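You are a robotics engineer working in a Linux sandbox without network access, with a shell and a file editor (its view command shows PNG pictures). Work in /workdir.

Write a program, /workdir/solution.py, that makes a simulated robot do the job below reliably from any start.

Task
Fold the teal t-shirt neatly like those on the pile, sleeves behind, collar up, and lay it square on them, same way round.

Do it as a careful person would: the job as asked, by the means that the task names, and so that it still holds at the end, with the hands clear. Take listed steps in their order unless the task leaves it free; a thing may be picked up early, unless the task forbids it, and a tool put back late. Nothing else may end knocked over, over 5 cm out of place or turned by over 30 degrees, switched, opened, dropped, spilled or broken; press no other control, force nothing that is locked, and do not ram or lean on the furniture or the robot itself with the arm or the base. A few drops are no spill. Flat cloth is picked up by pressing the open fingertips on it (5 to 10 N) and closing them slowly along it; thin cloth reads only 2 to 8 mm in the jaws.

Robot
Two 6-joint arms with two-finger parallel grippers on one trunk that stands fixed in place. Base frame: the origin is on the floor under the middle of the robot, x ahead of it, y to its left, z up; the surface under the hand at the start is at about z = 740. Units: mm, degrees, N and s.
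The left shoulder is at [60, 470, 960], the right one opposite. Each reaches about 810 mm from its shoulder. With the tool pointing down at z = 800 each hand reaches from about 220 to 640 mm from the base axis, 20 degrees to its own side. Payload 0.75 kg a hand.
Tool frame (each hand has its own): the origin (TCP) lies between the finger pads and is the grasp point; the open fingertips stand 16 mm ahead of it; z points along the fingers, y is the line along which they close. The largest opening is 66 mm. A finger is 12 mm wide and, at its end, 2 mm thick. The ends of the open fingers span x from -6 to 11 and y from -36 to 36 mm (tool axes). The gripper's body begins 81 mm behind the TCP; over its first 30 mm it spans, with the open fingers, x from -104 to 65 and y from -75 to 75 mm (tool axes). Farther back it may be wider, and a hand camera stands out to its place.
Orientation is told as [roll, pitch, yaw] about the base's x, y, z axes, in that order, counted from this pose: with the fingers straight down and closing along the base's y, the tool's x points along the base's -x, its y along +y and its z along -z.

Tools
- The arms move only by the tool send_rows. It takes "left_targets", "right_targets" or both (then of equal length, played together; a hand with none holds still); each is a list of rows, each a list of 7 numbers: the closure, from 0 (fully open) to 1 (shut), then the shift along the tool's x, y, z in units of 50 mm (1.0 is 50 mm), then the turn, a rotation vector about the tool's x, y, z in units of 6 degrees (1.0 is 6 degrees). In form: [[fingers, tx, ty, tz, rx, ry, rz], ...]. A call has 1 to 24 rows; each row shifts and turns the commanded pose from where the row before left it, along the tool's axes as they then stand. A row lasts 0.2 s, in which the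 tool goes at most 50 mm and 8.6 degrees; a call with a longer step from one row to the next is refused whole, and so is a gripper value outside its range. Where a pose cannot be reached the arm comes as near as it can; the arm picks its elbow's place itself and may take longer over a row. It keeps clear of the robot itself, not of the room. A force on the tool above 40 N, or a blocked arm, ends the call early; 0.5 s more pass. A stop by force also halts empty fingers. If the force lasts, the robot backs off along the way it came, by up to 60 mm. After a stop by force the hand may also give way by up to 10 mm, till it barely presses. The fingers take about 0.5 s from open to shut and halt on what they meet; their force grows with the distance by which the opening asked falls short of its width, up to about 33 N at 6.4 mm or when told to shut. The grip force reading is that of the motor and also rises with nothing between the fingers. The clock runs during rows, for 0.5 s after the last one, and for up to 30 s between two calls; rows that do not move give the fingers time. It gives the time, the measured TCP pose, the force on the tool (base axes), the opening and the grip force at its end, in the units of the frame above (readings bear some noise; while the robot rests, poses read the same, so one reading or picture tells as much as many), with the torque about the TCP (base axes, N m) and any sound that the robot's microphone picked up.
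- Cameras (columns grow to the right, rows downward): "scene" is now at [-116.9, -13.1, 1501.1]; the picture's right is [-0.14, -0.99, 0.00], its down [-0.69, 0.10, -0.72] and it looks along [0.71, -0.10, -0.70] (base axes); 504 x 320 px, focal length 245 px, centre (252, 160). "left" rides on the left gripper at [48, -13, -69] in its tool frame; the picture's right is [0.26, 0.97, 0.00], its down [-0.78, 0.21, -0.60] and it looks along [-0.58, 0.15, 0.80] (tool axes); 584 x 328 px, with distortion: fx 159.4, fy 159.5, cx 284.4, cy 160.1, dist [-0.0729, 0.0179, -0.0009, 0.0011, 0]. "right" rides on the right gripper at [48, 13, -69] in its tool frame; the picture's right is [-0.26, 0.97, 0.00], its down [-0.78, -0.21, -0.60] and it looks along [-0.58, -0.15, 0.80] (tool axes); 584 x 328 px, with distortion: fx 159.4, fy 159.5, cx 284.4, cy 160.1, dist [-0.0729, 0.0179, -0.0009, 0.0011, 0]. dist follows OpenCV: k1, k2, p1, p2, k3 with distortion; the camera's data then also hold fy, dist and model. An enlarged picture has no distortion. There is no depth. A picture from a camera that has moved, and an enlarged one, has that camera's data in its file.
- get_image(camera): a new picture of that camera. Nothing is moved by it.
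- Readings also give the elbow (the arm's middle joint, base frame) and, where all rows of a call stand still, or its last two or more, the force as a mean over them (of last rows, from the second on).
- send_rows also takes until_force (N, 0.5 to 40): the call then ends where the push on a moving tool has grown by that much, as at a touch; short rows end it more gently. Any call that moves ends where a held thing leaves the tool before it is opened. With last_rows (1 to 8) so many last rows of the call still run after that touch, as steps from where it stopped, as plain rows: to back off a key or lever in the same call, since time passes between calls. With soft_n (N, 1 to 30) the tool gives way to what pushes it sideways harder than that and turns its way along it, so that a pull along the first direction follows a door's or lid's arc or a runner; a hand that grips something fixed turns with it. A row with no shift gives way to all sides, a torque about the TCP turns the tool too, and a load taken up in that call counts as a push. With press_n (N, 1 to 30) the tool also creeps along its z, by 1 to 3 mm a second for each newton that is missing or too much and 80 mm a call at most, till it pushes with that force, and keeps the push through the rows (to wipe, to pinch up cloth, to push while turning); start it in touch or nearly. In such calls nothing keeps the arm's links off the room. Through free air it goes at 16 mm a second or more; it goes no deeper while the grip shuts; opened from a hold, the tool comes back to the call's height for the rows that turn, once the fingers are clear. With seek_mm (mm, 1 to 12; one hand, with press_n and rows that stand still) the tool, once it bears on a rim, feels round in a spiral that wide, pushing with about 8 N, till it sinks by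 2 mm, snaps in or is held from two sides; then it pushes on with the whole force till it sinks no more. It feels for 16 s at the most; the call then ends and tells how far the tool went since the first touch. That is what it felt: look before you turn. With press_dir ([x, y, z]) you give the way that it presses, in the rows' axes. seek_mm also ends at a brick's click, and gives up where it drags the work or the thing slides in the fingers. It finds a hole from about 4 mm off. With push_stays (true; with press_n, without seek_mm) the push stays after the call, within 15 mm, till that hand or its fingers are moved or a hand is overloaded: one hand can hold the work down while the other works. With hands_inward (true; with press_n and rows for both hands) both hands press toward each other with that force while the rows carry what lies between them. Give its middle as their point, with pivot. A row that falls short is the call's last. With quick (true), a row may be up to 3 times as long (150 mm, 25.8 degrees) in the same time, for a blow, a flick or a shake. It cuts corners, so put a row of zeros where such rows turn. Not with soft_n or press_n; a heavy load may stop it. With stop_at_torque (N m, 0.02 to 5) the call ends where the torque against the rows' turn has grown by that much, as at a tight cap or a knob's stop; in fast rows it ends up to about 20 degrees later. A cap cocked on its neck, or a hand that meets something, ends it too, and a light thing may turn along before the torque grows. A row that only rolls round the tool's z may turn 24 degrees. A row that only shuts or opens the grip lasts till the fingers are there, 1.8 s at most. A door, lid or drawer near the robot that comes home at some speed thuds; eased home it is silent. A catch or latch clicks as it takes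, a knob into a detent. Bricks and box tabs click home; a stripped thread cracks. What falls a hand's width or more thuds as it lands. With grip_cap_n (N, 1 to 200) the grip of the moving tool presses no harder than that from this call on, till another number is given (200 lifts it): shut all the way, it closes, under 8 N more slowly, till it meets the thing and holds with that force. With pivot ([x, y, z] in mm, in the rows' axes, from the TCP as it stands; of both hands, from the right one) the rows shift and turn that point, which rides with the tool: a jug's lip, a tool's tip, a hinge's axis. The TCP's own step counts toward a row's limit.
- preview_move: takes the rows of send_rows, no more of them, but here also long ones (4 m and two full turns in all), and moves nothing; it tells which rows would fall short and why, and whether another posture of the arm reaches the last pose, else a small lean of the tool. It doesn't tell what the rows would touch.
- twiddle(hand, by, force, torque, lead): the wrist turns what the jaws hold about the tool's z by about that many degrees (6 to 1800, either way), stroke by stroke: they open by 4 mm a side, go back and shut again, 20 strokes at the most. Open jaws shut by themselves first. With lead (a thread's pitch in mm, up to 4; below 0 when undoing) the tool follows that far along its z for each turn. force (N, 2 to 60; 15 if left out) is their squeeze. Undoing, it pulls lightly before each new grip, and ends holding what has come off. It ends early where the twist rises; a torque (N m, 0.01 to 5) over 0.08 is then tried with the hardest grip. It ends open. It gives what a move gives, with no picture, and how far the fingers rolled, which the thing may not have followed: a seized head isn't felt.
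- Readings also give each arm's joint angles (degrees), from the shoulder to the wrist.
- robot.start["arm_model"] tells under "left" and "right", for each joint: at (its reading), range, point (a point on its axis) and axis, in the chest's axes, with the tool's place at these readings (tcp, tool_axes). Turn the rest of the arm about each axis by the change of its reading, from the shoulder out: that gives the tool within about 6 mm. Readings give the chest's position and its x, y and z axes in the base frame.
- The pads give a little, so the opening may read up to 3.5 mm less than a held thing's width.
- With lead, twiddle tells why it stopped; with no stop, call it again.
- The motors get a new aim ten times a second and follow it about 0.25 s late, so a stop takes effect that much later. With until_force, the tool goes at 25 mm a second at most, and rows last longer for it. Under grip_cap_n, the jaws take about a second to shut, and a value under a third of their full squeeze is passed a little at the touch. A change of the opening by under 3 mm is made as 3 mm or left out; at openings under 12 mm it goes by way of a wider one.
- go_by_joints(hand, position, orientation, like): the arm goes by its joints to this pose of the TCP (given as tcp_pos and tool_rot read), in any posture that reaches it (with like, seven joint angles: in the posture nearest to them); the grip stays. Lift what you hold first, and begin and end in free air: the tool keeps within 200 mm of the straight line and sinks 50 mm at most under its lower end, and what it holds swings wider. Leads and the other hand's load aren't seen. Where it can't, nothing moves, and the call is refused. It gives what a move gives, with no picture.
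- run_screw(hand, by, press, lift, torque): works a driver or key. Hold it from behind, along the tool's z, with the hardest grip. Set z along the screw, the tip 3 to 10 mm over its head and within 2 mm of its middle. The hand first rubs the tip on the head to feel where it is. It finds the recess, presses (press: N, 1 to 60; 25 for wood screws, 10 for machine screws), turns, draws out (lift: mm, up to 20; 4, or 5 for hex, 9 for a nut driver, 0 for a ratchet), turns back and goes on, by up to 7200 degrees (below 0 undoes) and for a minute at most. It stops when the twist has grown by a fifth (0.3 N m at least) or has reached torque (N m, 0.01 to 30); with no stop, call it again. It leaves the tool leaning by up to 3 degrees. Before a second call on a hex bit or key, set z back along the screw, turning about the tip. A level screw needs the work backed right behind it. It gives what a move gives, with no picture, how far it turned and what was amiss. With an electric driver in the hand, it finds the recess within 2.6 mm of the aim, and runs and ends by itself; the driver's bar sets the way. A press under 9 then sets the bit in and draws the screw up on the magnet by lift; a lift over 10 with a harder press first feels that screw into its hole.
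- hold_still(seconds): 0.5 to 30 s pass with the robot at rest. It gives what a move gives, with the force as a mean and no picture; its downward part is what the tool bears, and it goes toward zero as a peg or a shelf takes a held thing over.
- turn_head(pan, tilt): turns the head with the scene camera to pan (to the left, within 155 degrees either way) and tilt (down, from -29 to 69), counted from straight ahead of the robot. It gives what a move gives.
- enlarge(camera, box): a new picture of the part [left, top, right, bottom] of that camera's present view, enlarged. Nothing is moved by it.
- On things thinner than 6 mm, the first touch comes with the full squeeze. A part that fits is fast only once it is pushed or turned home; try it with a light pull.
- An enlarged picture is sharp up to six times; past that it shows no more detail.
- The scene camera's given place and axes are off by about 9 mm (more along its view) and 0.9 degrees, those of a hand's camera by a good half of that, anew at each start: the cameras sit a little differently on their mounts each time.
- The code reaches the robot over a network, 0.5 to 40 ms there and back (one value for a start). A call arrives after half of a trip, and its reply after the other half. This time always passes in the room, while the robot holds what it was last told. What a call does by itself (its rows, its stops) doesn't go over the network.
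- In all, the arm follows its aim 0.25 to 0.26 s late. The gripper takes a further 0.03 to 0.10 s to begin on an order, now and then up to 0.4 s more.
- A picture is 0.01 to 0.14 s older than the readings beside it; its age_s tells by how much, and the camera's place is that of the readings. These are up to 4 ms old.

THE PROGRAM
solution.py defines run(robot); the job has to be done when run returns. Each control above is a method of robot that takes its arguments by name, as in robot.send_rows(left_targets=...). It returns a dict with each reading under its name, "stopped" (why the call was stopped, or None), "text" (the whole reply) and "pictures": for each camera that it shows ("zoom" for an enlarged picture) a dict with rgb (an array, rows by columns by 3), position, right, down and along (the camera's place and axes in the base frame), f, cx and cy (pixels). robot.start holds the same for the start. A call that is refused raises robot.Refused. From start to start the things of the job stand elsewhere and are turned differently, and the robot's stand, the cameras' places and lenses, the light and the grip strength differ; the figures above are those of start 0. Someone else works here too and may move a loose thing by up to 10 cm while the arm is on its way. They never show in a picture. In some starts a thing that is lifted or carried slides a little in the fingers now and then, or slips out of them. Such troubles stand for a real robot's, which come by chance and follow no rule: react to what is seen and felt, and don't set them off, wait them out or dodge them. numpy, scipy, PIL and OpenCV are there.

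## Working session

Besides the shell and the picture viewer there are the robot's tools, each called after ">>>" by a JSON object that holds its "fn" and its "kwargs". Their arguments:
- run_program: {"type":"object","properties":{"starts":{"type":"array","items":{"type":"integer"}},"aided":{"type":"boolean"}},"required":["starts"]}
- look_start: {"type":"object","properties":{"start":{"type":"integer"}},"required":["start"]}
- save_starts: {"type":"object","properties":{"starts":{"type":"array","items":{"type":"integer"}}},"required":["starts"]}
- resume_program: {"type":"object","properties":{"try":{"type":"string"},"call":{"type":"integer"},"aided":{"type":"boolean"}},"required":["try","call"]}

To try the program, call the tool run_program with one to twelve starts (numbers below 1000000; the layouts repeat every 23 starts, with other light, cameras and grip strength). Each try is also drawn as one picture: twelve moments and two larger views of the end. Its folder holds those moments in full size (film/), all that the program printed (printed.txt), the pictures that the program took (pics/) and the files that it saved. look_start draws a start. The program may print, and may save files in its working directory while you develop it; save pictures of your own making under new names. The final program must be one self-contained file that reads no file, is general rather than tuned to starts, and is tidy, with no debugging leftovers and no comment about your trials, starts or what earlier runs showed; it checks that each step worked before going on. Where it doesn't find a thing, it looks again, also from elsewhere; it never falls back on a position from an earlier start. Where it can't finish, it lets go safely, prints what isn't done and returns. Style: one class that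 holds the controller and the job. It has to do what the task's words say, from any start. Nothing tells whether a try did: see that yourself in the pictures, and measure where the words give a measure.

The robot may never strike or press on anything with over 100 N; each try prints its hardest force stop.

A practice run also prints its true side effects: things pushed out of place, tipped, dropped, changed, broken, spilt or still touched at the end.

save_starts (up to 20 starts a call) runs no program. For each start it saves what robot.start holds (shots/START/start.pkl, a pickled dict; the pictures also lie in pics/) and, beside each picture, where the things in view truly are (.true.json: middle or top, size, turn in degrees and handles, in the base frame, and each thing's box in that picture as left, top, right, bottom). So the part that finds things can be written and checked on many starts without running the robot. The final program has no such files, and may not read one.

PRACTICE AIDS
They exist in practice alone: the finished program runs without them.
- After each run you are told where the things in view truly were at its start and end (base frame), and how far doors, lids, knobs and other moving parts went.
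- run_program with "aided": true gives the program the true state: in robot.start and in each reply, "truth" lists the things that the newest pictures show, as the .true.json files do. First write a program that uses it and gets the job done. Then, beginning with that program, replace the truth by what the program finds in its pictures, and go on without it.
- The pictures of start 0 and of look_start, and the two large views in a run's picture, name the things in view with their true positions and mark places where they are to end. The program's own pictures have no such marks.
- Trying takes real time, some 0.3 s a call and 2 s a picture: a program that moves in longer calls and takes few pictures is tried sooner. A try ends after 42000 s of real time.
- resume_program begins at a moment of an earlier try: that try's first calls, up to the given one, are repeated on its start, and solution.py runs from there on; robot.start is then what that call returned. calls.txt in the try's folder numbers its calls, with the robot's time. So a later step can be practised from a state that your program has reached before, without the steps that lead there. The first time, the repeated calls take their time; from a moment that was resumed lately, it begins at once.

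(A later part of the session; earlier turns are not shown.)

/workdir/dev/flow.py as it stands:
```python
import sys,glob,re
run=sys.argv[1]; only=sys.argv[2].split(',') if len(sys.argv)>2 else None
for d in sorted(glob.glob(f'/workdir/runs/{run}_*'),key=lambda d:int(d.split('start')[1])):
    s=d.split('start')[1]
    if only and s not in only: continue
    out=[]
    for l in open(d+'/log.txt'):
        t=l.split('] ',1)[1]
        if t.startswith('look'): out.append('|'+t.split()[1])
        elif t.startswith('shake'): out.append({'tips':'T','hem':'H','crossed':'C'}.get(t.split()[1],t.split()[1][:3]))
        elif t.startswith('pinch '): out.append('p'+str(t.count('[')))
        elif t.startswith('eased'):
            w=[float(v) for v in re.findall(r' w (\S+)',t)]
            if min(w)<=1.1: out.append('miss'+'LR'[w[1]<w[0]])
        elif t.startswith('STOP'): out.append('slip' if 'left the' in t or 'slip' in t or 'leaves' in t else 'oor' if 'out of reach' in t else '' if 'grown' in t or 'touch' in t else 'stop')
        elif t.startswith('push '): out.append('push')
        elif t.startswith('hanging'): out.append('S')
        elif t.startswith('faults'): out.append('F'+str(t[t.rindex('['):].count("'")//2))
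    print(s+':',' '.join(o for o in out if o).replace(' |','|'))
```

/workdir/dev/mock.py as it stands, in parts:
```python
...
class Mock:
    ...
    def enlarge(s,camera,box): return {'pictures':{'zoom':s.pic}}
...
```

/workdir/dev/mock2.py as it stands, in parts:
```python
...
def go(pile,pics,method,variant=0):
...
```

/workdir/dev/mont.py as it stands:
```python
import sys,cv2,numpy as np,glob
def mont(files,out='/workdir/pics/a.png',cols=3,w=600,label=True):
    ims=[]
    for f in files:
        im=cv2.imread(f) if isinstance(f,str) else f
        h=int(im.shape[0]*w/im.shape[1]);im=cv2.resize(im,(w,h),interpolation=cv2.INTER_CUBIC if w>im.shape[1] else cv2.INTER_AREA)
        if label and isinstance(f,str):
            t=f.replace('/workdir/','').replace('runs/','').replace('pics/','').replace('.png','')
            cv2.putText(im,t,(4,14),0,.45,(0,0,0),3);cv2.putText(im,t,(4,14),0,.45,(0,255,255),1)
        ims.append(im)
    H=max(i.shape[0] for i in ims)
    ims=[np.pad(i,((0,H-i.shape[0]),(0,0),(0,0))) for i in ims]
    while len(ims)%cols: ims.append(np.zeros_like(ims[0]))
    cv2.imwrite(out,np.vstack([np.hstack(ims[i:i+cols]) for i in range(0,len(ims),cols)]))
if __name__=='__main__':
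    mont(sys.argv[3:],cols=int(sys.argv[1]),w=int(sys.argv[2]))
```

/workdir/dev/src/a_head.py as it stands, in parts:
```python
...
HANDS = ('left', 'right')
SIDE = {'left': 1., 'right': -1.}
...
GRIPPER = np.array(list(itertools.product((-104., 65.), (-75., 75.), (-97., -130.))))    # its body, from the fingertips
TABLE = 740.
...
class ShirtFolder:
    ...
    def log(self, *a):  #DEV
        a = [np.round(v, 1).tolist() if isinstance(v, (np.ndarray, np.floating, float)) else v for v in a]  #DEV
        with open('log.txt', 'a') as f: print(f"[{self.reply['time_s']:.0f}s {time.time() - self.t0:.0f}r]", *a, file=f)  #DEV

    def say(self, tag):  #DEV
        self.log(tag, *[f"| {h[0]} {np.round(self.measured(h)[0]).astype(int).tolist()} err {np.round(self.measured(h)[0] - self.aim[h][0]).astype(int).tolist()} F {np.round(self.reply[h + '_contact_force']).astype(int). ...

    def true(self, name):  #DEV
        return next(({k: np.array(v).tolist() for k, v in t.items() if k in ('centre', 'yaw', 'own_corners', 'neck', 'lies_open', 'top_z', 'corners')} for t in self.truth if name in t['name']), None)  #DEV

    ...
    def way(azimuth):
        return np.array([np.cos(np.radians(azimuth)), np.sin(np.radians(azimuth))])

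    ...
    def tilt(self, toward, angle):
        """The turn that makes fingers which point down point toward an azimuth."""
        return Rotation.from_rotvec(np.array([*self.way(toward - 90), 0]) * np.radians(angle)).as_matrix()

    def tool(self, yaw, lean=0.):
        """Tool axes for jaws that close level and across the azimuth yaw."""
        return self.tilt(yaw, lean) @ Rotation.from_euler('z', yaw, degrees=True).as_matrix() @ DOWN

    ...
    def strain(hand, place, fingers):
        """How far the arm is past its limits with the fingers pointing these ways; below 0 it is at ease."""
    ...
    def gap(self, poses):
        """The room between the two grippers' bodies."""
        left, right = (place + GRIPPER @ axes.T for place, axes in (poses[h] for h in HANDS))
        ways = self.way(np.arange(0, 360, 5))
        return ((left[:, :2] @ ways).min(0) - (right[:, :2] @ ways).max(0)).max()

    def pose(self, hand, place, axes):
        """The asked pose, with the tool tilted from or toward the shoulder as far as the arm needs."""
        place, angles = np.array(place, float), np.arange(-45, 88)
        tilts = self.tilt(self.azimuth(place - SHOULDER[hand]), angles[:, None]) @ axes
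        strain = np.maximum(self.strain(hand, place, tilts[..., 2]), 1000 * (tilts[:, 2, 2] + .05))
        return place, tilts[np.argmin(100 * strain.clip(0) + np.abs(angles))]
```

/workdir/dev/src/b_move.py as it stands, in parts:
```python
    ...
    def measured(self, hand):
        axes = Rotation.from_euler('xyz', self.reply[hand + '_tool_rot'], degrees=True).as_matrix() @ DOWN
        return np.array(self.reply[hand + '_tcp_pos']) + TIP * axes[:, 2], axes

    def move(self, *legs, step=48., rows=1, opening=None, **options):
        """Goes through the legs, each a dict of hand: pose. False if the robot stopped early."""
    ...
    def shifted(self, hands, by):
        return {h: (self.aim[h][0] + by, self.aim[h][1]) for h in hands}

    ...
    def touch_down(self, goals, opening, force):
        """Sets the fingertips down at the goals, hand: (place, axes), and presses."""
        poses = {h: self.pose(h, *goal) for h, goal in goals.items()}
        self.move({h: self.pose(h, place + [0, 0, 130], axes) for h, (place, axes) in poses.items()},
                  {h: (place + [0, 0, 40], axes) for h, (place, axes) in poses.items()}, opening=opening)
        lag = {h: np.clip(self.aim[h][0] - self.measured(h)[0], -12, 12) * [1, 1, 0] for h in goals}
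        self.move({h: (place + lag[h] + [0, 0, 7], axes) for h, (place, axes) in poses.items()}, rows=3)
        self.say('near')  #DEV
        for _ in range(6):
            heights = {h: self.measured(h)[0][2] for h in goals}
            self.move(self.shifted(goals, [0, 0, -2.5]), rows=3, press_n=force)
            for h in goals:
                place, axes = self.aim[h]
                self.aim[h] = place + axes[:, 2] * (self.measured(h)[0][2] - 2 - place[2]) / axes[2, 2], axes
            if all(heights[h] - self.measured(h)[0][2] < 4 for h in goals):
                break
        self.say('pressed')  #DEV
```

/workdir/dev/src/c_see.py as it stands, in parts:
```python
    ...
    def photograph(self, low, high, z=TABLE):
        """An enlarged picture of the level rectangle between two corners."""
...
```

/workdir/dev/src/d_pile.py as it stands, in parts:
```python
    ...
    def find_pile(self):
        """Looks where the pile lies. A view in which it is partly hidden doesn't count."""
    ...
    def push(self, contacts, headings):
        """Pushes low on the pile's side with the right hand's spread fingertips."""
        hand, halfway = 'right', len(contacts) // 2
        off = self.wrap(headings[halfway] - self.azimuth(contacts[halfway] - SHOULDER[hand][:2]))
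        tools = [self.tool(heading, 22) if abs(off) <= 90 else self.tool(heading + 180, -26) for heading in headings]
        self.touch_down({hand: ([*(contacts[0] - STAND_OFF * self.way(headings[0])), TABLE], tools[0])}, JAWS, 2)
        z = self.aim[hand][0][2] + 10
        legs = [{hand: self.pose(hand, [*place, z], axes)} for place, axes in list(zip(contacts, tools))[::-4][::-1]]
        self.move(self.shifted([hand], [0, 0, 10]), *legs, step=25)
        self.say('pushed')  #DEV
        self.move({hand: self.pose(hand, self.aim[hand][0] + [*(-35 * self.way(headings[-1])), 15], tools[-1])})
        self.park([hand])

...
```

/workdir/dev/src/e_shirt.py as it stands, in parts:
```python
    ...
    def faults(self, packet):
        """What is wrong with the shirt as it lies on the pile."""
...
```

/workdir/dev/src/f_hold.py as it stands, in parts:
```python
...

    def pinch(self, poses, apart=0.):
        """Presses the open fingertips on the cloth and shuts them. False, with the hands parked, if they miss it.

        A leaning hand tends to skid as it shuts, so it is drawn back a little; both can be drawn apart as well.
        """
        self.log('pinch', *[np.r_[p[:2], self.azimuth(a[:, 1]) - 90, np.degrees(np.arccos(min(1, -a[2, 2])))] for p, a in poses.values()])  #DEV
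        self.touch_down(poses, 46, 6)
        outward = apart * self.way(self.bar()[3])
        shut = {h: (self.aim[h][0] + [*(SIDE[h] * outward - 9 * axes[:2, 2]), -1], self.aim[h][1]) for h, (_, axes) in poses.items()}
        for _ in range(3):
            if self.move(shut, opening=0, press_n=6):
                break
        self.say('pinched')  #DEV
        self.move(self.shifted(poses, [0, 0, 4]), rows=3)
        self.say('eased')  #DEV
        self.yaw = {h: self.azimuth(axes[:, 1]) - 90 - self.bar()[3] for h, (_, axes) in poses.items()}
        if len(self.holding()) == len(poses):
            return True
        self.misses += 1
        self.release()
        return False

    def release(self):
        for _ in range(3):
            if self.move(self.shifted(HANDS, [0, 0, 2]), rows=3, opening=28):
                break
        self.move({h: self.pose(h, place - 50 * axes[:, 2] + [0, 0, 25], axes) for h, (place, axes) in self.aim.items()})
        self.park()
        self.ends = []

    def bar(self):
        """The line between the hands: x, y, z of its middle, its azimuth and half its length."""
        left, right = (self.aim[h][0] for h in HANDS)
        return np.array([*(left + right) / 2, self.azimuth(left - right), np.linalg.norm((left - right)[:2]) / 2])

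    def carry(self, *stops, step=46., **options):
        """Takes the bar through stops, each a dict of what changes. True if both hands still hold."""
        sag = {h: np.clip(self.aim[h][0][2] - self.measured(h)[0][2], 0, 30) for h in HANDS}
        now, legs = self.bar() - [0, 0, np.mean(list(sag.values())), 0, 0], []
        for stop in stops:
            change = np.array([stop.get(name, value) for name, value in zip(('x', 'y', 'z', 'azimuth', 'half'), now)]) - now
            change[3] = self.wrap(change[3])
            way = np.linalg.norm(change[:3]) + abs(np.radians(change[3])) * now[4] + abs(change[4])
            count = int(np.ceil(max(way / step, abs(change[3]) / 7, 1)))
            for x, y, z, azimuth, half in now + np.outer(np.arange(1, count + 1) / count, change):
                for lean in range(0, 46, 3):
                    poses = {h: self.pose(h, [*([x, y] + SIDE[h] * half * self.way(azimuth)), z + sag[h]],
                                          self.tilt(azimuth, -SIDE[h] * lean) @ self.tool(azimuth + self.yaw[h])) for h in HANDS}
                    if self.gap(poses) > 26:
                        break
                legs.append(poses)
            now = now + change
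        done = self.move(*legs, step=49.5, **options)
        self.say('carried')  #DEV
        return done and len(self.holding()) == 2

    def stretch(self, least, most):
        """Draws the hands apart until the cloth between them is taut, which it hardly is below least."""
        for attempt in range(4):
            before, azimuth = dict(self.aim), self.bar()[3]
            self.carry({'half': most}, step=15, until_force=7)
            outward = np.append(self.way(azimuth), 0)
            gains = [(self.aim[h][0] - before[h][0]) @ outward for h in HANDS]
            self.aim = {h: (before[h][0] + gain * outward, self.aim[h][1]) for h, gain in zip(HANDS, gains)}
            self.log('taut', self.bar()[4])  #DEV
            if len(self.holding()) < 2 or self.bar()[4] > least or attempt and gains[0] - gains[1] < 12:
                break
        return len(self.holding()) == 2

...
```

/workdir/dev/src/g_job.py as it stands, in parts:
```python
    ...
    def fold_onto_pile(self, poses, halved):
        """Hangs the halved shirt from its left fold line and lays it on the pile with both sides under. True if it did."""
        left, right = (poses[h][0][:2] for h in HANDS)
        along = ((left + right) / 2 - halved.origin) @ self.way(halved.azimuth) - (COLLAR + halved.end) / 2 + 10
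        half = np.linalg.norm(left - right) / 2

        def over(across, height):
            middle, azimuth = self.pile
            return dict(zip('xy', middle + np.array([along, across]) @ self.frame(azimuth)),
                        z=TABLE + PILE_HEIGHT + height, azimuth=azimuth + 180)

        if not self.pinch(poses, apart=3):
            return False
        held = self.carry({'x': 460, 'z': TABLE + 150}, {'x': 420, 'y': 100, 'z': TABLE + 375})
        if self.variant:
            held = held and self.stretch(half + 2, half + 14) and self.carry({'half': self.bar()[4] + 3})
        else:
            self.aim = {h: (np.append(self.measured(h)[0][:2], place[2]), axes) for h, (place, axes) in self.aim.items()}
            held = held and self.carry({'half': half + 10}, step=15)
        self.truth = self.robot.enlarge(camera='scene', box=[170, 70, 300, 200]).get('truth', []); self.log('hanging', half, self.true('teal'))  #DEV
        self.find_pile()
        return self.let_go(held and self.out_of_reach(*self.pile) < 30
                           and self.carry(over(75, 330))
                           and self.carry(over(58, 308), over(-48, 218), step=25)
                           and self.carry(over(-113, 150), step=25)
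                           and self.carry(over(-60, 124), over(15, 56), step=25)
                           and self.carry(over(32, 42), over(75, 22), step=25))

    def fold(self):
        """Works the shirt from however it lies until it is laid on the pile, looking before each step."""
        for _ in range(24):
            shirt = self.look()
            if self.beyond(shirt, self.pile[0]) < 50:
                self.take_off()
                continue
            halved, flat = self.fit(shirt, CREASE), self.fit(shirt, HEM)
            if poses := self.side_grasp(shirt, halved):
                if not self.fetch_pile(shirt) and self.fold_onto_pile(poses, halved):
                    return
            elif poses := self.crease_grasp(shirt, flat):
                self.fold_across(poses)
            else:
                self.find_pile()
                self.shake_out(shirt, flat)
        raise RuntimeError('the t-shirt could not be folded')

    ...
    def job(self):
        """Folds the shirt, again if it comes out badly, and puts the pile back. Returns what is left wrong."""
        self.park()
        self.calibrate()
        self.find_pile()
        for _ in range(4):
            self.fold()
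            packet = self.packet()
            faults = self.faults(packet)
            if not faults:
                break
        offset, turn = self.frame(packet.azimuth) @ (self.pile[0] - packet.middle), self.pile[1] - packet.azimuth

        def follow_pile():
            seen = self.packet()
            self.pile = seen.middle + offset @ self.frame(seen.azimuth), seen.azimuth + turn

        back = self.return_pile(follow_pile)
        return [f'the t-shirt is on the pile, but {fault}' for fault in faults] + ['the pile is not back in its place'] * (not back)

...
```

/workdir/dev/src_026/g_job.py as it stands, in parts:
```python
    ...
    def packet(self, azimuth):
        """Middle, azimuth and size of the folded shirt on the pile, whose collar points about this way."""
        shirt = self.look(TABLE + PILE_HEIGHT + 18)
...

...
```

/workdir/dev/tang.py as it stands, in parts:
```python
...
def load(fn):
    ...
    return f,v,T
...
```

```bash
cd /workdir; cp -r dev/src dev/src_027; python3 - <<'E'
p='dev/src/d_pile.py'; s=open(p).read()
a=s.index("        z = self.aim[hand][0][2] + 10\n"); b=s.index("        self.say('pushed')")
s=s[:a]+'''        level = self.measured(hand)[0][2] + 3
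        self.move(self.shifted([hand], [0, 0, 9]))
        stops = list(zip(contacts + 5 * self.way(headings).T, tools))[::-4][::-1]
        for stage in [stops[first:first + 3] for first in range(0, len(stops), 3)] + [stops[-1:]]:
            lag = np.clip(self.aim[hand][0] - self.measured(hand)[0], -15, 15)
            self.move(*[{hand: self.pose(hand, [*place, level] + lag, axes)} for place, axes in stage], step=25)
            self.say('pushing')  #DEV
'''+s[b:]
open(p,'w').write(s)
p='dev/src/b_move.py'; s=open(p).read()
s=s.replace("place + lag[h] + [0, 0, 7], axes)","place + lag[h] + [0, 0, 7 + 14 * np.linalg.norm(axes[:2, 2])], axes)")
open(p,'w').write(s)
p='dev/src/f_hold.py'; s=open(p).read()
s=s.replace("def pinch(self, poses, apart=0.):","def pinch(self, poses, force=6, draw=9):")
s=s.replace("self.touch_down(poses, 46, 6)","self.touch_down(poses, 46, force)").replace("press_n=6","press_n=force")
s=s.replace("        outward = apart * self.way(self.bar()[3])\n","").replace("(SIDE[h] * outward - 9 * axes[:2, 2])","(-draw * axes[:2, 2])")
s=s.replace("so it is drawn back a little; both can be drawn apart as well.","so it is drawn back a little.")
s=s.replace("def carry(self, *stops, step=46., **options):","def carry(self, *stops, step=46., steady=None, **options):")
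s=s.replace("""                legs.append(poses)
""","""                if steady:
                    poses = self.steady_poses({h: poses[h][0] for h in HANDS}, azimuth, *steady)
                legs.append(poses)
""")
s=s.replace("    def stretch(",'''    def steady_poses(self, places, azimuth, along, across):
        a, b = (v.reshape(-1, 1) for v in np.meshgrid(np.arange(-70, 71, 4), np.arange(-68, 69, 4)))
        options = []
        for h in HANDS:
            axes = self.tilt(azimuth + 90, b) @ self.tilt(azimuth, a) @ self.tool(azimuth + self.yaw[h])
            low = places[h][2] + (axes[:, 2] @ GRIPPER.T).min(1)
            cost = ((1 if h == 'left' else .3) * (a[:, 0] - along * (h == 'left')) ** 2 + (.15 if h == 'left' else .5) * (b[:, 0] - across) ** 2
                    + 500 * self.strain(h, places[h], axes[..., 2]).clip(0) + 200 * (TABLE + 70 - low).clip(0))
            options.append([(cost[i], axes[i]) for i in np.argsort(cost)[:1 if h == 'left' else 900]])
        for (_, left), (_, right) in itertools.product(*options):
            poses = {'left': (places['left'], left), 'right': (places['right'], right)}
            if self.gap(poses) > 24:
                break
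        return poses

    def stretch(''')
open(p,'w').write(s)
p='dev/src/g_job.py'; s=open(p).read()
a=s.index("        if not self.pinch(poses, apart=3):"); b=s.index("    def fold(self):")
s=s[:a]+'''        if not self.pinch(poses, 9, 0):
            return False
        if self.reply['right_grip_width'] < 3.6:
            self.move(self.shifted(HANDS, [0, 0, 2]), rows=3, opening=50)
            if not self.pinch(poses, 12, 0):
                return False
        held = self.carry({'x': 460, 'z': TABLE + 150}, {'x': 420, 'y': 100, 'z': TABLE + 375})
        self.aim = {h: (np.append(self.measured(h)[0][:2], place[2]), axes) for h, (place, axes) in self.aim.items()}
        held = held and self.carry({'half': half + 10}, step=15)
        self.truth = self.robot.enlarge(camera='scene', box=[170, 70, 300, 200]).get('truth', []); self.log('hanging', half, self.true('teal'))  #DEV
        self.find_pile()

        def snap(tag):
            picture = self.photograph(self.pile[0] - 150, self.pile[0] + 150, TABLE + 90)
            cv2.imwrite(f'lay_{tag}.jpg', picture['rgb'][:, :, ::-1])

        def yawed(stop, by):
            return {**stop, 'azimuth': stop['azimuth'] + by}

        start = [over(58, 308), over(-48, 218)]
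        back = [[over(-60, 124), over(15, 56)], [over(32, 42), over(75, 22)]]
        plain = [start, [over(-113, 150)], *back]
        film = [[over(58, 308), over(-48, 218)], [over(-113, 150)], [over(-60, 124)], [over(-20, 88)], [over(32, 42)], [over(75, 22)]]
        tests = [('old', film, None, 25), ('steady', film, (-22, 0), 25),
                 ('drag', [[over(75, 300), over(25, 226), over(-50, 204)], [over(-113, 150)], *back], (-22, 0), 25),
                 ('deep', [start, [over(-122, 120)], [over(-60, 108), over(15, 62)], back[1]], (-22, 0), 25),
                 ('arc', [start, [over(-113, 150)], [over(-55, 150), over(5, 112)], [over(50, 62), over(75, 22)]], (-22, 0), 25),
                 ('low', [start, [over(-105, 140)], [over(-90, 85), over(-30, 45)], [over(30, 32), over(75, 22)]], (-22, 0), 25),
                 ('yaw', [[start[0], yawed(start[1], 4)], [yawed(over(-110, 150), 8)], [yawed(back[0][0], 8), yawed(back[0][1], 5)], back[1]], (-22, 0), 25),
                 ('point', plain, (-22, 35), 25),
                 ('fast', [sum(plain, [])], (-22, 0), 46),
                 ('old2', plain, None, 25)]
        for name, path, steady, step in tests:
            self.log('test', name)
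            if not self.carry(over(75, 330), steady=steady):
                break
            for k, stops in enumerate(path):
                self.carry(*stops, step=step, steady=steady)
                if path is film:
                    snap(f'{name}{k}')
            self.faults(self.packet())
            if name != 'old2':
                self.carry(over(45, 150), steady=steady)
        self.release()
        return True

'''+s[b:]
s=s.replace("for _ in range(4):\n            self.fold()","for _ in range(1):\n            self.fold()").replace("for _ in range(24):","for _ in range(8):")
open(p,'w').write(s)
E
sh dev/build.sh; cat > /tmp/m.py <<'E'
import sys;sys.path.insert(0,'/workdir/dev')
from mock2 import *
L=lambda p:pickle.load(open('/workdir/runs/'+p,'rb'))
seq=lambda s,*n:[L(f'026_start{s}/look{k:02d}.pkl') for k in n]
import time;t=time.time()
S.ShirtFolder.faults=lambda *a:[]
S.ShirtFolder.packet=lambda *a:None
go((np.array([490.,-215.]),-40.),seq(0,5),'fold'); print(time.time()-t)
E
python3 /tmp/m.py -v | cut -c1-150 | head -42; python3 /tmp/m.py | tail -22 | cut -c1-100
```

```text
951 solution.py
[5] pinch [519.0, 197.0, -91.0, 9.0] [517.0, 43.0, 74.0, 39.0]
[14] pinch [519.0, 197.0, -91.0, 9.0] [517.0, 43.0, 74.0, 39.0]
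   carried ([421.0, 176.0, 1115.0], 15) ([419.0, 24.0, 1115.0], 37) 31
   carried ([421.0, 186.0, 1115.0], 9) ([419.0, 12.0, 1115.0], 35) 31
[23] hanging 77.0 None
[23] test old
   carried ([468.0, -98.0, 1112.0], 56) ([601.0, -210.0, 1112.0], 33) 65
   carried ([388.0, -192.0, 1000.0], 55) ([522.0, -304.0, 1000.0], 0) 75
   carried ([347.0, -242.0, 932.0], 60) ([480.0, -354.0, 932.0], 0) 88
   carried ([381.0, -202.0, 906.0], 49) ([514.0, -314.0, 906.0], 0) 59
   carried ([406.0, -171.0, 870.0], 43) ([540.0, -283.0, 870.0], 0) 43
   carried ([440.0, -131.0, 824.0], 36) ([573.0, -243.0, 824.0], 0) 26
   carried ([468.0, -98.0, 804.0], 32) ([601.0, -210.0, 804.0], 9) 27
   carried ([448.0, -121.0, 932.0], 40) ([582.0, -233.0, 932.0], 5) 33
[35] test steady
   carried ([468.0, -98.0, 1112.0], 60) ([601.0, -210.0, 1112.0], 35) 45
   carried ([388.0, -192.0, 1000.0], 61) ([522.0, -304.0, 1000.0], 2) 63
   carried ([347.0, -242.0, 932.0], 67) ([480.0, -354.0, 932.0], 2) 68
   carried ([381.0, -202.0, 906.0], 56) ([514.0, -314.0, 906.0], 2) 42
   carried ([406.0, -171.0, 870.0], 45) ([540.0, -283.0, 870.0], 2) 39
   carried ([440.0, -131.0, 824.0], 38) ([573.0, -243.0, 824.0], 4) 26
   carried ([468.0, -98.0, 804.0], 32) ([601.0, -210.0, 804.0], 10) 26
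   carried ([448.0, -121.0, 932.0], 41) ([582.0, -233.0, 932.0], 4) 28
[48] test drag
   carried ([468.0, -98.0, 1112.0], 60) ([601.0, -210.0, 1112.0], 35) 45
   carried ([387.0, -194.0, 986.0], 58) ([520.0, -306.0, 986.0], 2) 52
   carried ([347.0, -242.0, 932.0], 67) ([480.0, -354.0, 932.0], 2) 68
   carried ([429.0, -144.0, 838.0], 39) ([562.0, -256.0, 838.0], 2) 30
   carried ([468.0, -98.0, 804.0], 32) ([601.0, -210.0, 804.0], 10) 26
   carried ([448.0, -121.0, 932.0], 41) ([582.0, -233.0, 932.0], 4) 28
[59] test deep
   carried ([468.0, -98.0, 1112.0], 60) ([601.0, -210.0, 1112.0], 35) 45
   carried ([388.0, -192.0, 1000.0], 61) ([522.0, -304.0, 1000.0], 2) 63
   carried ([341.0, -249.0, 902.0], 63) ([474.0, -361.0, 902.0], 2) 72
   carried ([429.0, -144.0, 844.0], 39) ([562.0, -256.0, 844.0], 2) 30
   carried ([468.0, -98.0, 804.0], 32) ([601.0, -210.0, 804.0], 10) 26
   carried ([448.0, -121.0, 932.0], 41) ([582.0, -233.0, 932.0], 4) 28
[71] test arc
   carried ([468.0, -98.0, 1112.0], 60) ([601.0, -210.0, 1112.0], 35) 45
   carried ([388.0, -192.0, 1000.0], 61) ([522.0, -304.0, 1000.0], 2) 63
   carried ([347.0, -242.0, 932.0], 67) ([480.0, -354.0, 932.0], 2) 68
   carried ([423.0, -152.0, 894.0], 43) ([556.0, -264.0, 894.0], 2) 28
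[5] pinch [519.0, 197.0, -91.0, 9.0] [517.0, 43.0, 74.0, 39.0]
[14] pinch [519.0, 197.0, -91.0, 9.0] [517.0, 43.0, 74.0, 39.0]
[23] hanging 77.0 None
[23] test old
[35] test steady
[48] test drag
[59] test deep
[71] test arc
[82] test low
[94] test yaw
[106] test point
[118] test fast
[126] test old2
None
time 141.89999999999998 calls 82
0.762455940246582
```

>>> {"fn": "run_program", "kwargs": {"starts": [0,1,3,4,5,6,8,9,10,13,15,16], "aided": true}}

```text
start 0: the program ran to its end; ended at 283 s after 217 calls; force stops 0; side effects: none; picture: runs/030_start0/film.png
truly, at the start (base frame, mm): teal crew t-shirt middle [446.0, 159.0, 768.0], its own corners (two of the hem, then the upper outer ends) [[381.0, 168.0, 742.0], [421.0, 85.0, 742.0], [455.0, 63.0, 741.0], [391.0, 234.0, 741.0]], the middle of its top edge [547.0, 152.0, 742.0], 21% lying open; folded red crew t-shirt middle [342.0, -359.0, 771.0], turned -90.0 degrees; folded blue crew t-shirt middle [353.0, -367.0, 750.0], turned -92.0 degrees
truly, at the end (base frame, mm): teal crew t-shirt middle [340.0, -361.0, 794.0], its own corners (two of the hem, then the upper outer ends) [[451.0, -312.0, 783.0], [385.0, -354.0, 783.0], [336.0, -345.0, 783.0], [380.0, -393.0, 795.0]], the middle of its top edge [464.0, -354.0, 783.0], 30% lying open; folded red crew t-shirt middle [355.0, -356.0, 771.0], turned -91.0 degrees; folded blue crew t-shirt middle [365.0, -364.0, 750.0], turned -93.0 degrees
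solution.py:559: RuntimeWarning: Mean of empty slice.
  self.log('faults', size, 'edges', placed.min(0) + PILE_SIZE / 2, placed.max(0) - PILE_SIZE / 2, 'fill', 100 * len(points) / size.prod(), 'out', sticking_out, 'wr', wrinkles * 1000, 'print', len(printed), printed.mean(0), [k for k, v in checks.items() if v])  #DEV
  ret = um.true_divide(
Not done: the t-shirt is on the pile, but a part sticks out

start 1: the program ran to its end; ended at 276 s after 213 calls; force stops 0; side effects: none; picture: runs/030_start1/film.png
truly, at the start (base frame, mm): teal crew t-shirt middle [426.0, 18.0, 768.0], its own corners (two of the hem, then the upper outer ends) [[361.0, 27.0, 742.0], [400.0, -55.0, 742.0], [434.0, -78.0, 741.0], [371.0, 94.0, 741.0]], the middle of its top edge [527.0, 10.0, 742.0], 20% lying open; folded red crew t-shirt middle [323.0, -269.0, 771.0], turned -105.0 degrees; folded blue crew t-shirt middle [330.0, -280.0, 750.0], turned -108.0 degrees
truly, at the end (base frame, mm): teal crew t-shirt middle [325.0, -281.0, 796.0], its own corners (two of the hem, then the upper outer ends) [[410.0, -289.0, 784.0], [359.0, -255.0, 788.0], [372.0, -254.0, 782.0], [342.0, -333.0, 805.0]], the middle of its top edge [452.0, -294.0, 775.0], 31% lying open
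solution.py:559: RuntimeWarning: Mean of empty slice.
  self.log('faults', size, 'edges', placed.min(0) + PILE_SIZE / 2, placed.max(0) - PILE_SIZE / 2, 'fill', 100 * len(points) / size.prod(), 'out', sticking_out, 'wr', wrinkles * 1000, 'print', len(printed), printed.mean(0), [k for k, v in checks.items() if v])  #DEV
  ret = um.true_divide(
Not done: the t-shirt is on the pile, but its size is not that of the pile
Not done: the t-shirt is on the pile, but its edges are off those of the pile
Not done: the t-shirt is on the pile, but a part sticks out

start 3: the program ran to its end; ended at 312 s after 239 calls; force stops 0; side effects: none; picture: runs/030_start3/film.png
truly, at the start (base frame, mm): teal crew t-shirt middle [345.0, 20.0, 768.0], its own corners (two of the hem, then the upper outer ends) [[280.0, 32.0, 742.0], [317.0, -52.0, 742.0], [350.0, -76.0, 741.0], [293.0, 98.0, 741.0]], the middle of its top edge [446.0, 10.0, 742.0], 21% lying open; folded red crew t-shirt middle [407.0, -271.0, 771.0], turned -69.0 degrees; folded blue crew t-shirt middle [420.0, -273.0, 750.0], turned -72.0 degrees
truly, at the end (base frame, mm): teal crew t-shirt middle [407.0, -271.0, 795.0], its own corners (two of the hem, then the upper outer ends) [[506.0, -176.0, 779.0], [510.0, -247.0, 783.0], [394.0, -240.0, 783.0], [373.0, -299.0, 786.0]], the middle of its top edge [499.0, -233.0, 790.0], 30% lying open
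solution.py:559: RuntimeWarning: Mean of empty slice.
  self.log('faults', size, 'edges', placed.min(0) + PILE_SIZE / 2, placed.max(0) - PILE_SIZE / 2, 'fill', 100 * len(points) / size.prod(), 'out', sticking_out, 'wr', wrinkles * 1000, 'print', len(printed), printed.mean(0), [k for k, v in checks.items() if v])  #DEV
  ret = um.true_divide(
Not done: the t-shirt is on the pile, but it is not square

start 4: the program ran to its end; ended at 296 s after 213 calls; force stops 0; side effects: none; picture: runs/030_start4/film.png
truly, at the start (base frame, mm): teal crew t-shirt middle [335.0, 49.0, 768.0], its own corners (two of the hem, then the upper outer ends) [[272.0, 66.0, 742.0], [301.0, -21.0, 742.0], [332.0, -48.0, 741.0], [290.0, 131.0, 741.0]], the middle of its top edge [435.0, 30.0, 742.0], 21% lying open; folded red crew t-shirt middle [453.0, -315.0, 771.0], turned -110.0 degrees; folded blue crew t-shirt middle [458.0, -323.0, 750.0], turned -113.0 degrees
truly, at the end (base frame, mm): teal crew t-shirt middle [449.0, -326.0, 795.0], its own corners (two of the hem, then the upper outer ends) [[540.0, -342.0, 785.0], [500.0, -330.0, 788.0], [516.0, -313.0, 782.0], [455.0, -355.0, 804.0]], the middle of its top edge [562.0, -354.0, 793.0], 29% lying open
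Not done: the t-shirt is on the pile, but it is wrinkled

start 5: the program ran to its end; ended at 365 s after 278 calls; force stops 0; side effects: none; picture: runs/030_start5/film.png
truly, at the start (base frame, mm): teal crew t-shirt middle [416.0, 44.0, 768.0], its own corners (two of the hem, then the upper outer ends) [[351.0, 49.0, 742.0], [397.0, -31.0, 742.0], [432.0, -51.0, 741.0], [357.0, 116.0, 741.0]], the middle of its top edge [518.0, 44.0, 742.0], 21% lying open; folded red crew t-shirt middle [360.0, -413.0, 771.0], turned -90.0 degrees
truly, at the end (base frame, mm): teal crew t-shirt middle [337.0, -430.0, 790.0], its own corners (two of the hem, then the upper outer ends) [[419.0, -390.0, 783.0], [336.0, -397.0, 783.0], [338.0, -413.0, 783.0], [390.0, -450.0, 789.0]], the middle of its top edge [476.0, -411.0, 783.0], 33% lying open; folded red crew t-shirt middle [371.0, -409.0, 771.0], turned -83.0 degrees; folded blue crew t-shirt middle [385.0, -408.0, 750.0], turned -85.0 degrees
Not done: the t-shirt is on the pile, but its size is not that of the pile
Not done: the t-shirt is on the pile, but its edges are off those of the pile
Not done: the t-shirt is on the pile, but it is not square
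Not done: the t-shirt is on the pile, but a part sticks out
Not done: the t-shirt is on the pile, but its front is not in the middle on top

start 6: the program ran to its end; ended at 310 s after 242 calls; force stops 0; side effects: none; picture: runs/030_start6/film.png
truly, at the start (base frame, mm): teal crew t-shirt middle [325.0, 105.0, 768.0], its own corners (two of the hem, then the upper outer ends) [[267.0, 136.0, 742.0], [277.0, 45.0, 742.0], [301.0, 11.0, 741.0], [299.0, 195.0, 741.0]], the middle of its top edge [419.0, 64.0, 742.0], 20% lying open; folded red crew t-shirt middle [446.0, -388.0, 771.0], turned -72.0 degrees; folded blue crew t-shirt middle [459.0, -388.0, 750.0], turned -74.0 degrees
truly, at the end (base frame, mm): teal crew t-shirt middle [433.0, -408.0, 793.0], its own corners (two of the hem, then the upper outer ends) [[491.0, -306.0, 783.0], [507.0, -389.0, 784.0], [458.0, -361.0, 782.0], [464.0, -420.0, 791.0]], the middle of its top edge [536.0, -349.0, 781.0], 30% lying open; folded red crew t-shirt middle [431.0, -398.0, 771.0], turned -67.0 degrees; folded blue crew t-shirt middle [441.0, -395.0, 750.0], turned -69.0 degrees

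start 8: the program ran to its end; ended at 293 s after 216 calls; force stops 0; side effects: none; picture: runs/030_start8/film.png
truly, at the start (base frame, mm): teal crew t-shirt middle [411.0, 115.0, 768.0], its own corners (two of the hem, then the upper outer ends) [[346.0, 117.0, 742.0], [395.0, 39.0, 742.0], [431.0, 20.0, 741.0], [349.0, 184.0, 741.0]], the middle of its top edge [513.0, 119.0, 742.0], 20% lying open; folded red crew t-shirt middle [430.0, -385.0, 771.0], turned -101.0 degrees; folded blue crew t-shirt middle [438.0, -399.0, 750.0], turned -104.0 degrees
truly, at the end (base frame, mm): teal crew t-shirt middle [414.0, -413.0, 792.0], its own corners (two of the hem, then the upper outer ends) [[520.0, -415.0, 783.0], [438.0, -405.0, 783.0], [398.0, -383.0, 782.0], [440.0, -447.0, 791.0]], the middle of its top edge [538.0, -436.0, 783.0], 29% lying open; folded red crew t-shirt middle [434.0, -390.0, 771.0], turned -99.0 degrees; folded blue crew t-shirt middle [444.0, -397.0, 750.0], turned -102.0 degrees
Not done: the t-shirt is on the pile, but its size is not that of the pile
Not done: the t-shirt is on the pile, but its edges are off those of the pile
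Not done: the t-shirt is on the pile, but it is not square
Not done: the t-shirt is on the pile, but a part sticks out
Not done: the t-shirt is on the pile, but it is wrinkled

start 9: the program ran to its end; ended at 281 s after 225 calls; force stops 0; side effects: none; picture: runs/030_start9/film.png
truly, at the start (base frame, mm): teal crew t-shirt middle [484.0, 153.0, 768.0], its own corners (two of the hem, then the upper outer ends) [[420.0, 167.0, 742.0], [452.0, 82.0, 742.0], [485.0, 56.0, 741.0], [436.0, 233.0, 741.0]], the middle of its top edge [585.0, 137.0, 742.0], 20% lying open; folded red crew t-shirt middle [391.0, -245.0, 771.0], turned -83.0 degrees; folded blue crew t-shirt middle [404.0, -248.0, 750.0], turned -86.0 degrees
truly, at the end (base frame, mm): teal crew t-shirt middle [371.0, -238.0, 791.0], its own corners (two of the hem, then the upper outer ends) [[456.0, -206.0, 784.0], [383.0, -227.0, 783.0], [447.0, -228.0, 782.0], [413.0, -269.0, 796.0]], the middle of its top edge [499.0, -202.0, 783.0], 33% lying open
solution.py:559: RuntimeWarning: Mean of empty slice.
  self.log('faults', size, 'edges', placed.min(0) + PILE_SIZE / 2, placed.max(0) - PILE_SIZE / 2, 'fill', 100 * len(points) / size.prod(), 'out', sticking_out, 'wr', wrinkles * 1000, 'print', len(printed), printed.mean(0), [k for k, v in checks.items() if v])  #DEV
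  ret = um.true_divide(
Not done: the t-shirt is on the pile, but its size is not that of the pile
Not done: the t-shirt is on the pile, but its edges are off those of the pile
Not done: the t-shirt is on the pile, but it is not square
Not done: the t-shirt is on the pile, but it is wrinkled
Not done: the t-shirt is on the pile, but its front is not in the middle on top

start 10: the program ran to its end; ended at 244 s after 164 calls; force stops 0; side effects: none; picture: runs/030_start10/film.png
truly, at the start (base frame, mm): teal crew t-shirt middle [557.0, 186.0, 768.0], its own corners (two of the hem, then the upper outer ends) [[498.0, 214.0, 742.0], [511.0, 123.0, 742.0], [537.0, 91.0, 741.0], [527.0, 274.0, 741.0]], the middle of its top edge [652.0, 149.0, 742.0], 21% lying open; folded red crew t-shirt middle [542.0, -304.0, 771.0], turned -103.0 degrees; folded blue crew t-shirt middle [550.0, -317.0, 750.0], turned -105.0 degrees
truly, at the end (base frame, mm): teal crew t-shirt middle [472.0, 33.0, 745.0], its own corners (two of the hem, then the upper outer ends) [[709.0, -34.0, 741.0], [561.0, 172.0, 741.0], [283.0, 202.0, 751.0], [491.0, -185.0, 747.0]], the middle of its top edge [294.0, -46.0, 742.0], 81% lying open; yellow wide-footed mug middle [3.0, 737.0, 772.0], turned 30.0 degrees
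Not done: the t-shirt could not be folded

start 13: the program ran to its end; ended at 309 s after 196 calls; force stops 0; side effects: none; picture: runs/030_start13/film.png
truly, at the start (base frame, mm): teal crew t-shirt middle [439.0, 66.0, 768.0], its own corners (two of the hem, then the upper outer ends) [[384.0, 102.0, 742.0], [385.0, 10.0, 742.0], [406.0, -25.0, 741.0], [422.0, 158.0, 741.0]], the middle of its top edge [528.0, 16.0, 742.0], 20% lying open; folded red crew t-shirt middle [450.0, -357.0, 771.0], turned -115.0 degrees
truly, at the end (base frame, mm): teal crew t-shirt middle [489.0, 55.0, 747.0], its own corners (two of the hem, then the upper outer ends) [[274.0, 207.0, 744.0], [287.0, -112.0, 751.0], [570.0, -149.0, 741.0], [575.0, 237.0, 746.0]], the middle of its top edge [545.0, 74.0, 742.0], 76% lying open; folded red crew t-shirt middle [450.0, -357.0, 771.0], turned -115.0 degrees; folded blue crew t-shirt middle [455.0, -363.0, 750.0], turned -117.0 degrees
Not done: the t-shirt could not be folded

start 15: the program ran to its end; ended at 284 s after 217 calls; force stops 0; side effects: none; picture: runs/030_start15/film.png
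truly, at the start (base frame, mm): teal crew t-shirt middle [349.0, 147.0, 768.0], its own corners (two of the hem, then the upper outer ends) [[284.0, 142.0, 742.0], [340.0, 70.0, 742.0], [378.0, 54.0, 741.0], [280.0, 209.0, 741.0]], the middle of its top edge [450.0, 161.0, 742.0], 21% lying open; folded red crew t-shirt middle [420.0, -285.0, 771.0], turned -60.0 degrees; folded blue crew t-shirt middle [432.0, -290.0, 750.0], turned -63.0 degrees
truly, at the end (base frame, mm): teal crew t-shirt middle [438.0, -290.0, 794.0], its own corners (two of the hem, then the upper outer ends) [[501.0, -217.0, 785.0], [444.0, -236.0, 783.0], [450.0, -261.0, 782.0], [471.0, -301.0, 800.0]], the middle of its top edge [534.0, -218.0, 782.0], 32% lying open
solution.py:559: RuntimeWarning: Mean of empty slice.
  self.log('faults', size, 'edges', placed.min(0) + PILE_SIZE / 2, placed.max(0) - PILE_SIZE / 2, 'fill', 100 * len(points) / size.prod(), 'out', sticking_out, 'wr', wrinkles * 1000, 'print', len(printed), printed.mean(0), [k for k, v in checks.items() if v])  #DEV
  ret = um.true_divide(
Not done: the t-shirt is on the pile, but it is wrinkled

start 16: the program ran to its end; ended at 243 s after 189 calls; force stops 0; side effects: none; picture: runs/030_start16/film.png
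truly, at the start (base frame, mm): teal crew t-shirt middle [408.0, 39.0, 768.0], its own corners (two of the hem, then the upper outer ends) [[343.0, 39.0, 742.0], [395.0, -37.0, 742.0], [431.0, -55.0, 741.0], [343.0, 106.0, 741.0]], the middle of its top edge [510.0, 47.0, 742.0], 20% lying open; folded red crew t-shirt middle [383.0, -327.0, 771.0], turned -63.0 degrees; folded blue crew t-shirt middle [396.0, -332.0, 750.0], turned -65.0 degrees
truly, at the end (base frame, mm): teal crew t-shirt middle [414.0, 177.0, 756.0], its own corners (two of the hem, then the upper outer ends) [[403.0, 240.0, 744.0], [333.0, 262.0, 741.0], [302.0, 150.0, 751.0], [445.0, 125.0, 741.0]], the middle of its top edge [425.0, 31.0, 742.0], 36% lying open; folded red crew t-shirt middle [375.0, -333.0, 771.0], turned -56.0 degrees; folded blue crew t-shirt middle [386.0, -337.0, 750.0], turned -58.0 degrees
solution.py:559: RuntimeWarning: Mean of empty slice.
  self.log('faults', size, 'edges', placed.min(0) + PILE_SIZE / 2, placed.max(0) - PILE_SIZE / 2, 'fill', 100 * len(points) / size.prod(), 'out', sticking_out, 'wr', wrinkles * 1000, 'print', len(printed), printed.mean(0), [k for k, v in checks.items() if v])  #DEV
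  ret = um.true_divide(
Not done: the teal t-shirt is not to be seen
```

```bash
cd /workdir; sed -i "s/'' if 'grown' in t or 'touch' in t/'' if 'as much as was asked' in t/" dev/flow.py; python3 dev/flow.py 030; python3 - <<'E'
import sys,glob,cv2,numpy as np;sys.path.insert(0,'dev')
from mont import mont
ims=[]
for s in (0,4,5,8,9):
    for k in range(6):
        im=cv2.imread(f'runs/030_start{s}/lay_old{k}.jpg'); im=np.clip(255*(im/255.)**.75,0,255).astype(np.uint8); h,w=im.shape[:2]; m=min(h,w); im=cv2.resize(im[(h-m)//2:(h+m)//2,(w-m)//2:(w+m)//2],(300,300),interpolation=cv2.INTER_AREA); cv2.putText(im,f'{s}.{k}',(4,20),0,.7,(0,0,255),2); ims.append(im)
mont(ims,cols=6,w=300)
E
```

```text
0: |1 T p2|2 H p2|3 p2 oor|4 push|5 p2 S|6 F5|7 F5|8 F6|9 F5|10 F4|11 F6|12 F4|13 F2|14 F4|15 F5|16 F1 push|17
1: |1 T p2|2 H p2|3 p2 oor|4 push|5 p2 S|6 F5|7 F5|8 F5|9 F4|10 F5|11 F5|12 F4|13 F3|14 F4|15 F5|16 F3 push|17
3: |1 T p2|2 H p2|3 H p2|4 p2|5 push|6 p2 p2 S|7 F3|8 F6|9 F6|10 F5|11 F4|12 F5|13 F5|14 F2|15 F5|16 F3|17 F1 push|18
4: |1 T p2|2 H p2|3 p2|4 push|5 p2 S|6 F3|7 F3|8 F4|9 F1|10 F4|11 F3|12 F3|13 F2|14 F3|15 F1|16 F1 push|17
5: |1 T p2|2 H p2|3 p2 oor|4 push|5 p2 S|6 F5|7 F4|8 F4|9 F4|10 F5|11 F4|12 F4|13 F4|14 F5|15 F5|16 F5 push|17 push|18 push|19 push|20 push|21 push|22
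6: |1 T p2|2 H p2|3 p2|4 push|5 p2 S|6 F3|7 F3|8 F3|9 F3|10 F5|11 F3|12 F3|13 F0|14 F4|15 F3|16 F0 push|17 push|18 push|19
8: |1 T p2|2 H p2|3 p2 oor|4 push|5 p2 S|6 F3|7 F3|8 F5|9 F5|10 F5|11 F6|12 F4 oor|13 F6|14 F6|15 F6|16 F5 push|17
9: |1 T p2|2 H p2|3 p2|4 push|5 p2 p2 oor oor oor oor S|6 F5|7 F5|8 F6|9 F6|10 F6|11 F6|12 F6|13 F6|14 F6|15 F6|16 F5 push|17
10: |1 p1 missR|2 T p2|3 H p2|4 p2 oor|5 T p2|6 T p2|7 T p2|8 H p2
13: |1 T p2 oor|2 T p2 slip|3 T p2|4 T p2|5 H p2|6 C p2|7 p2 oor|8 T p2|9 T p2
15: |1 T p2|2 H p2|3 p2|4 push|5 p2 S|6 F5|7 F5|8 F5|9 F5|10 F5|11 F6|12 F5|13 F4|14 F5|15 F5|16 F1 push|17
16: |1 T p2|2 H p2|3 p2 oor|4 push|5 p2 p2 S|6 F6|7 F6|8 push push
```

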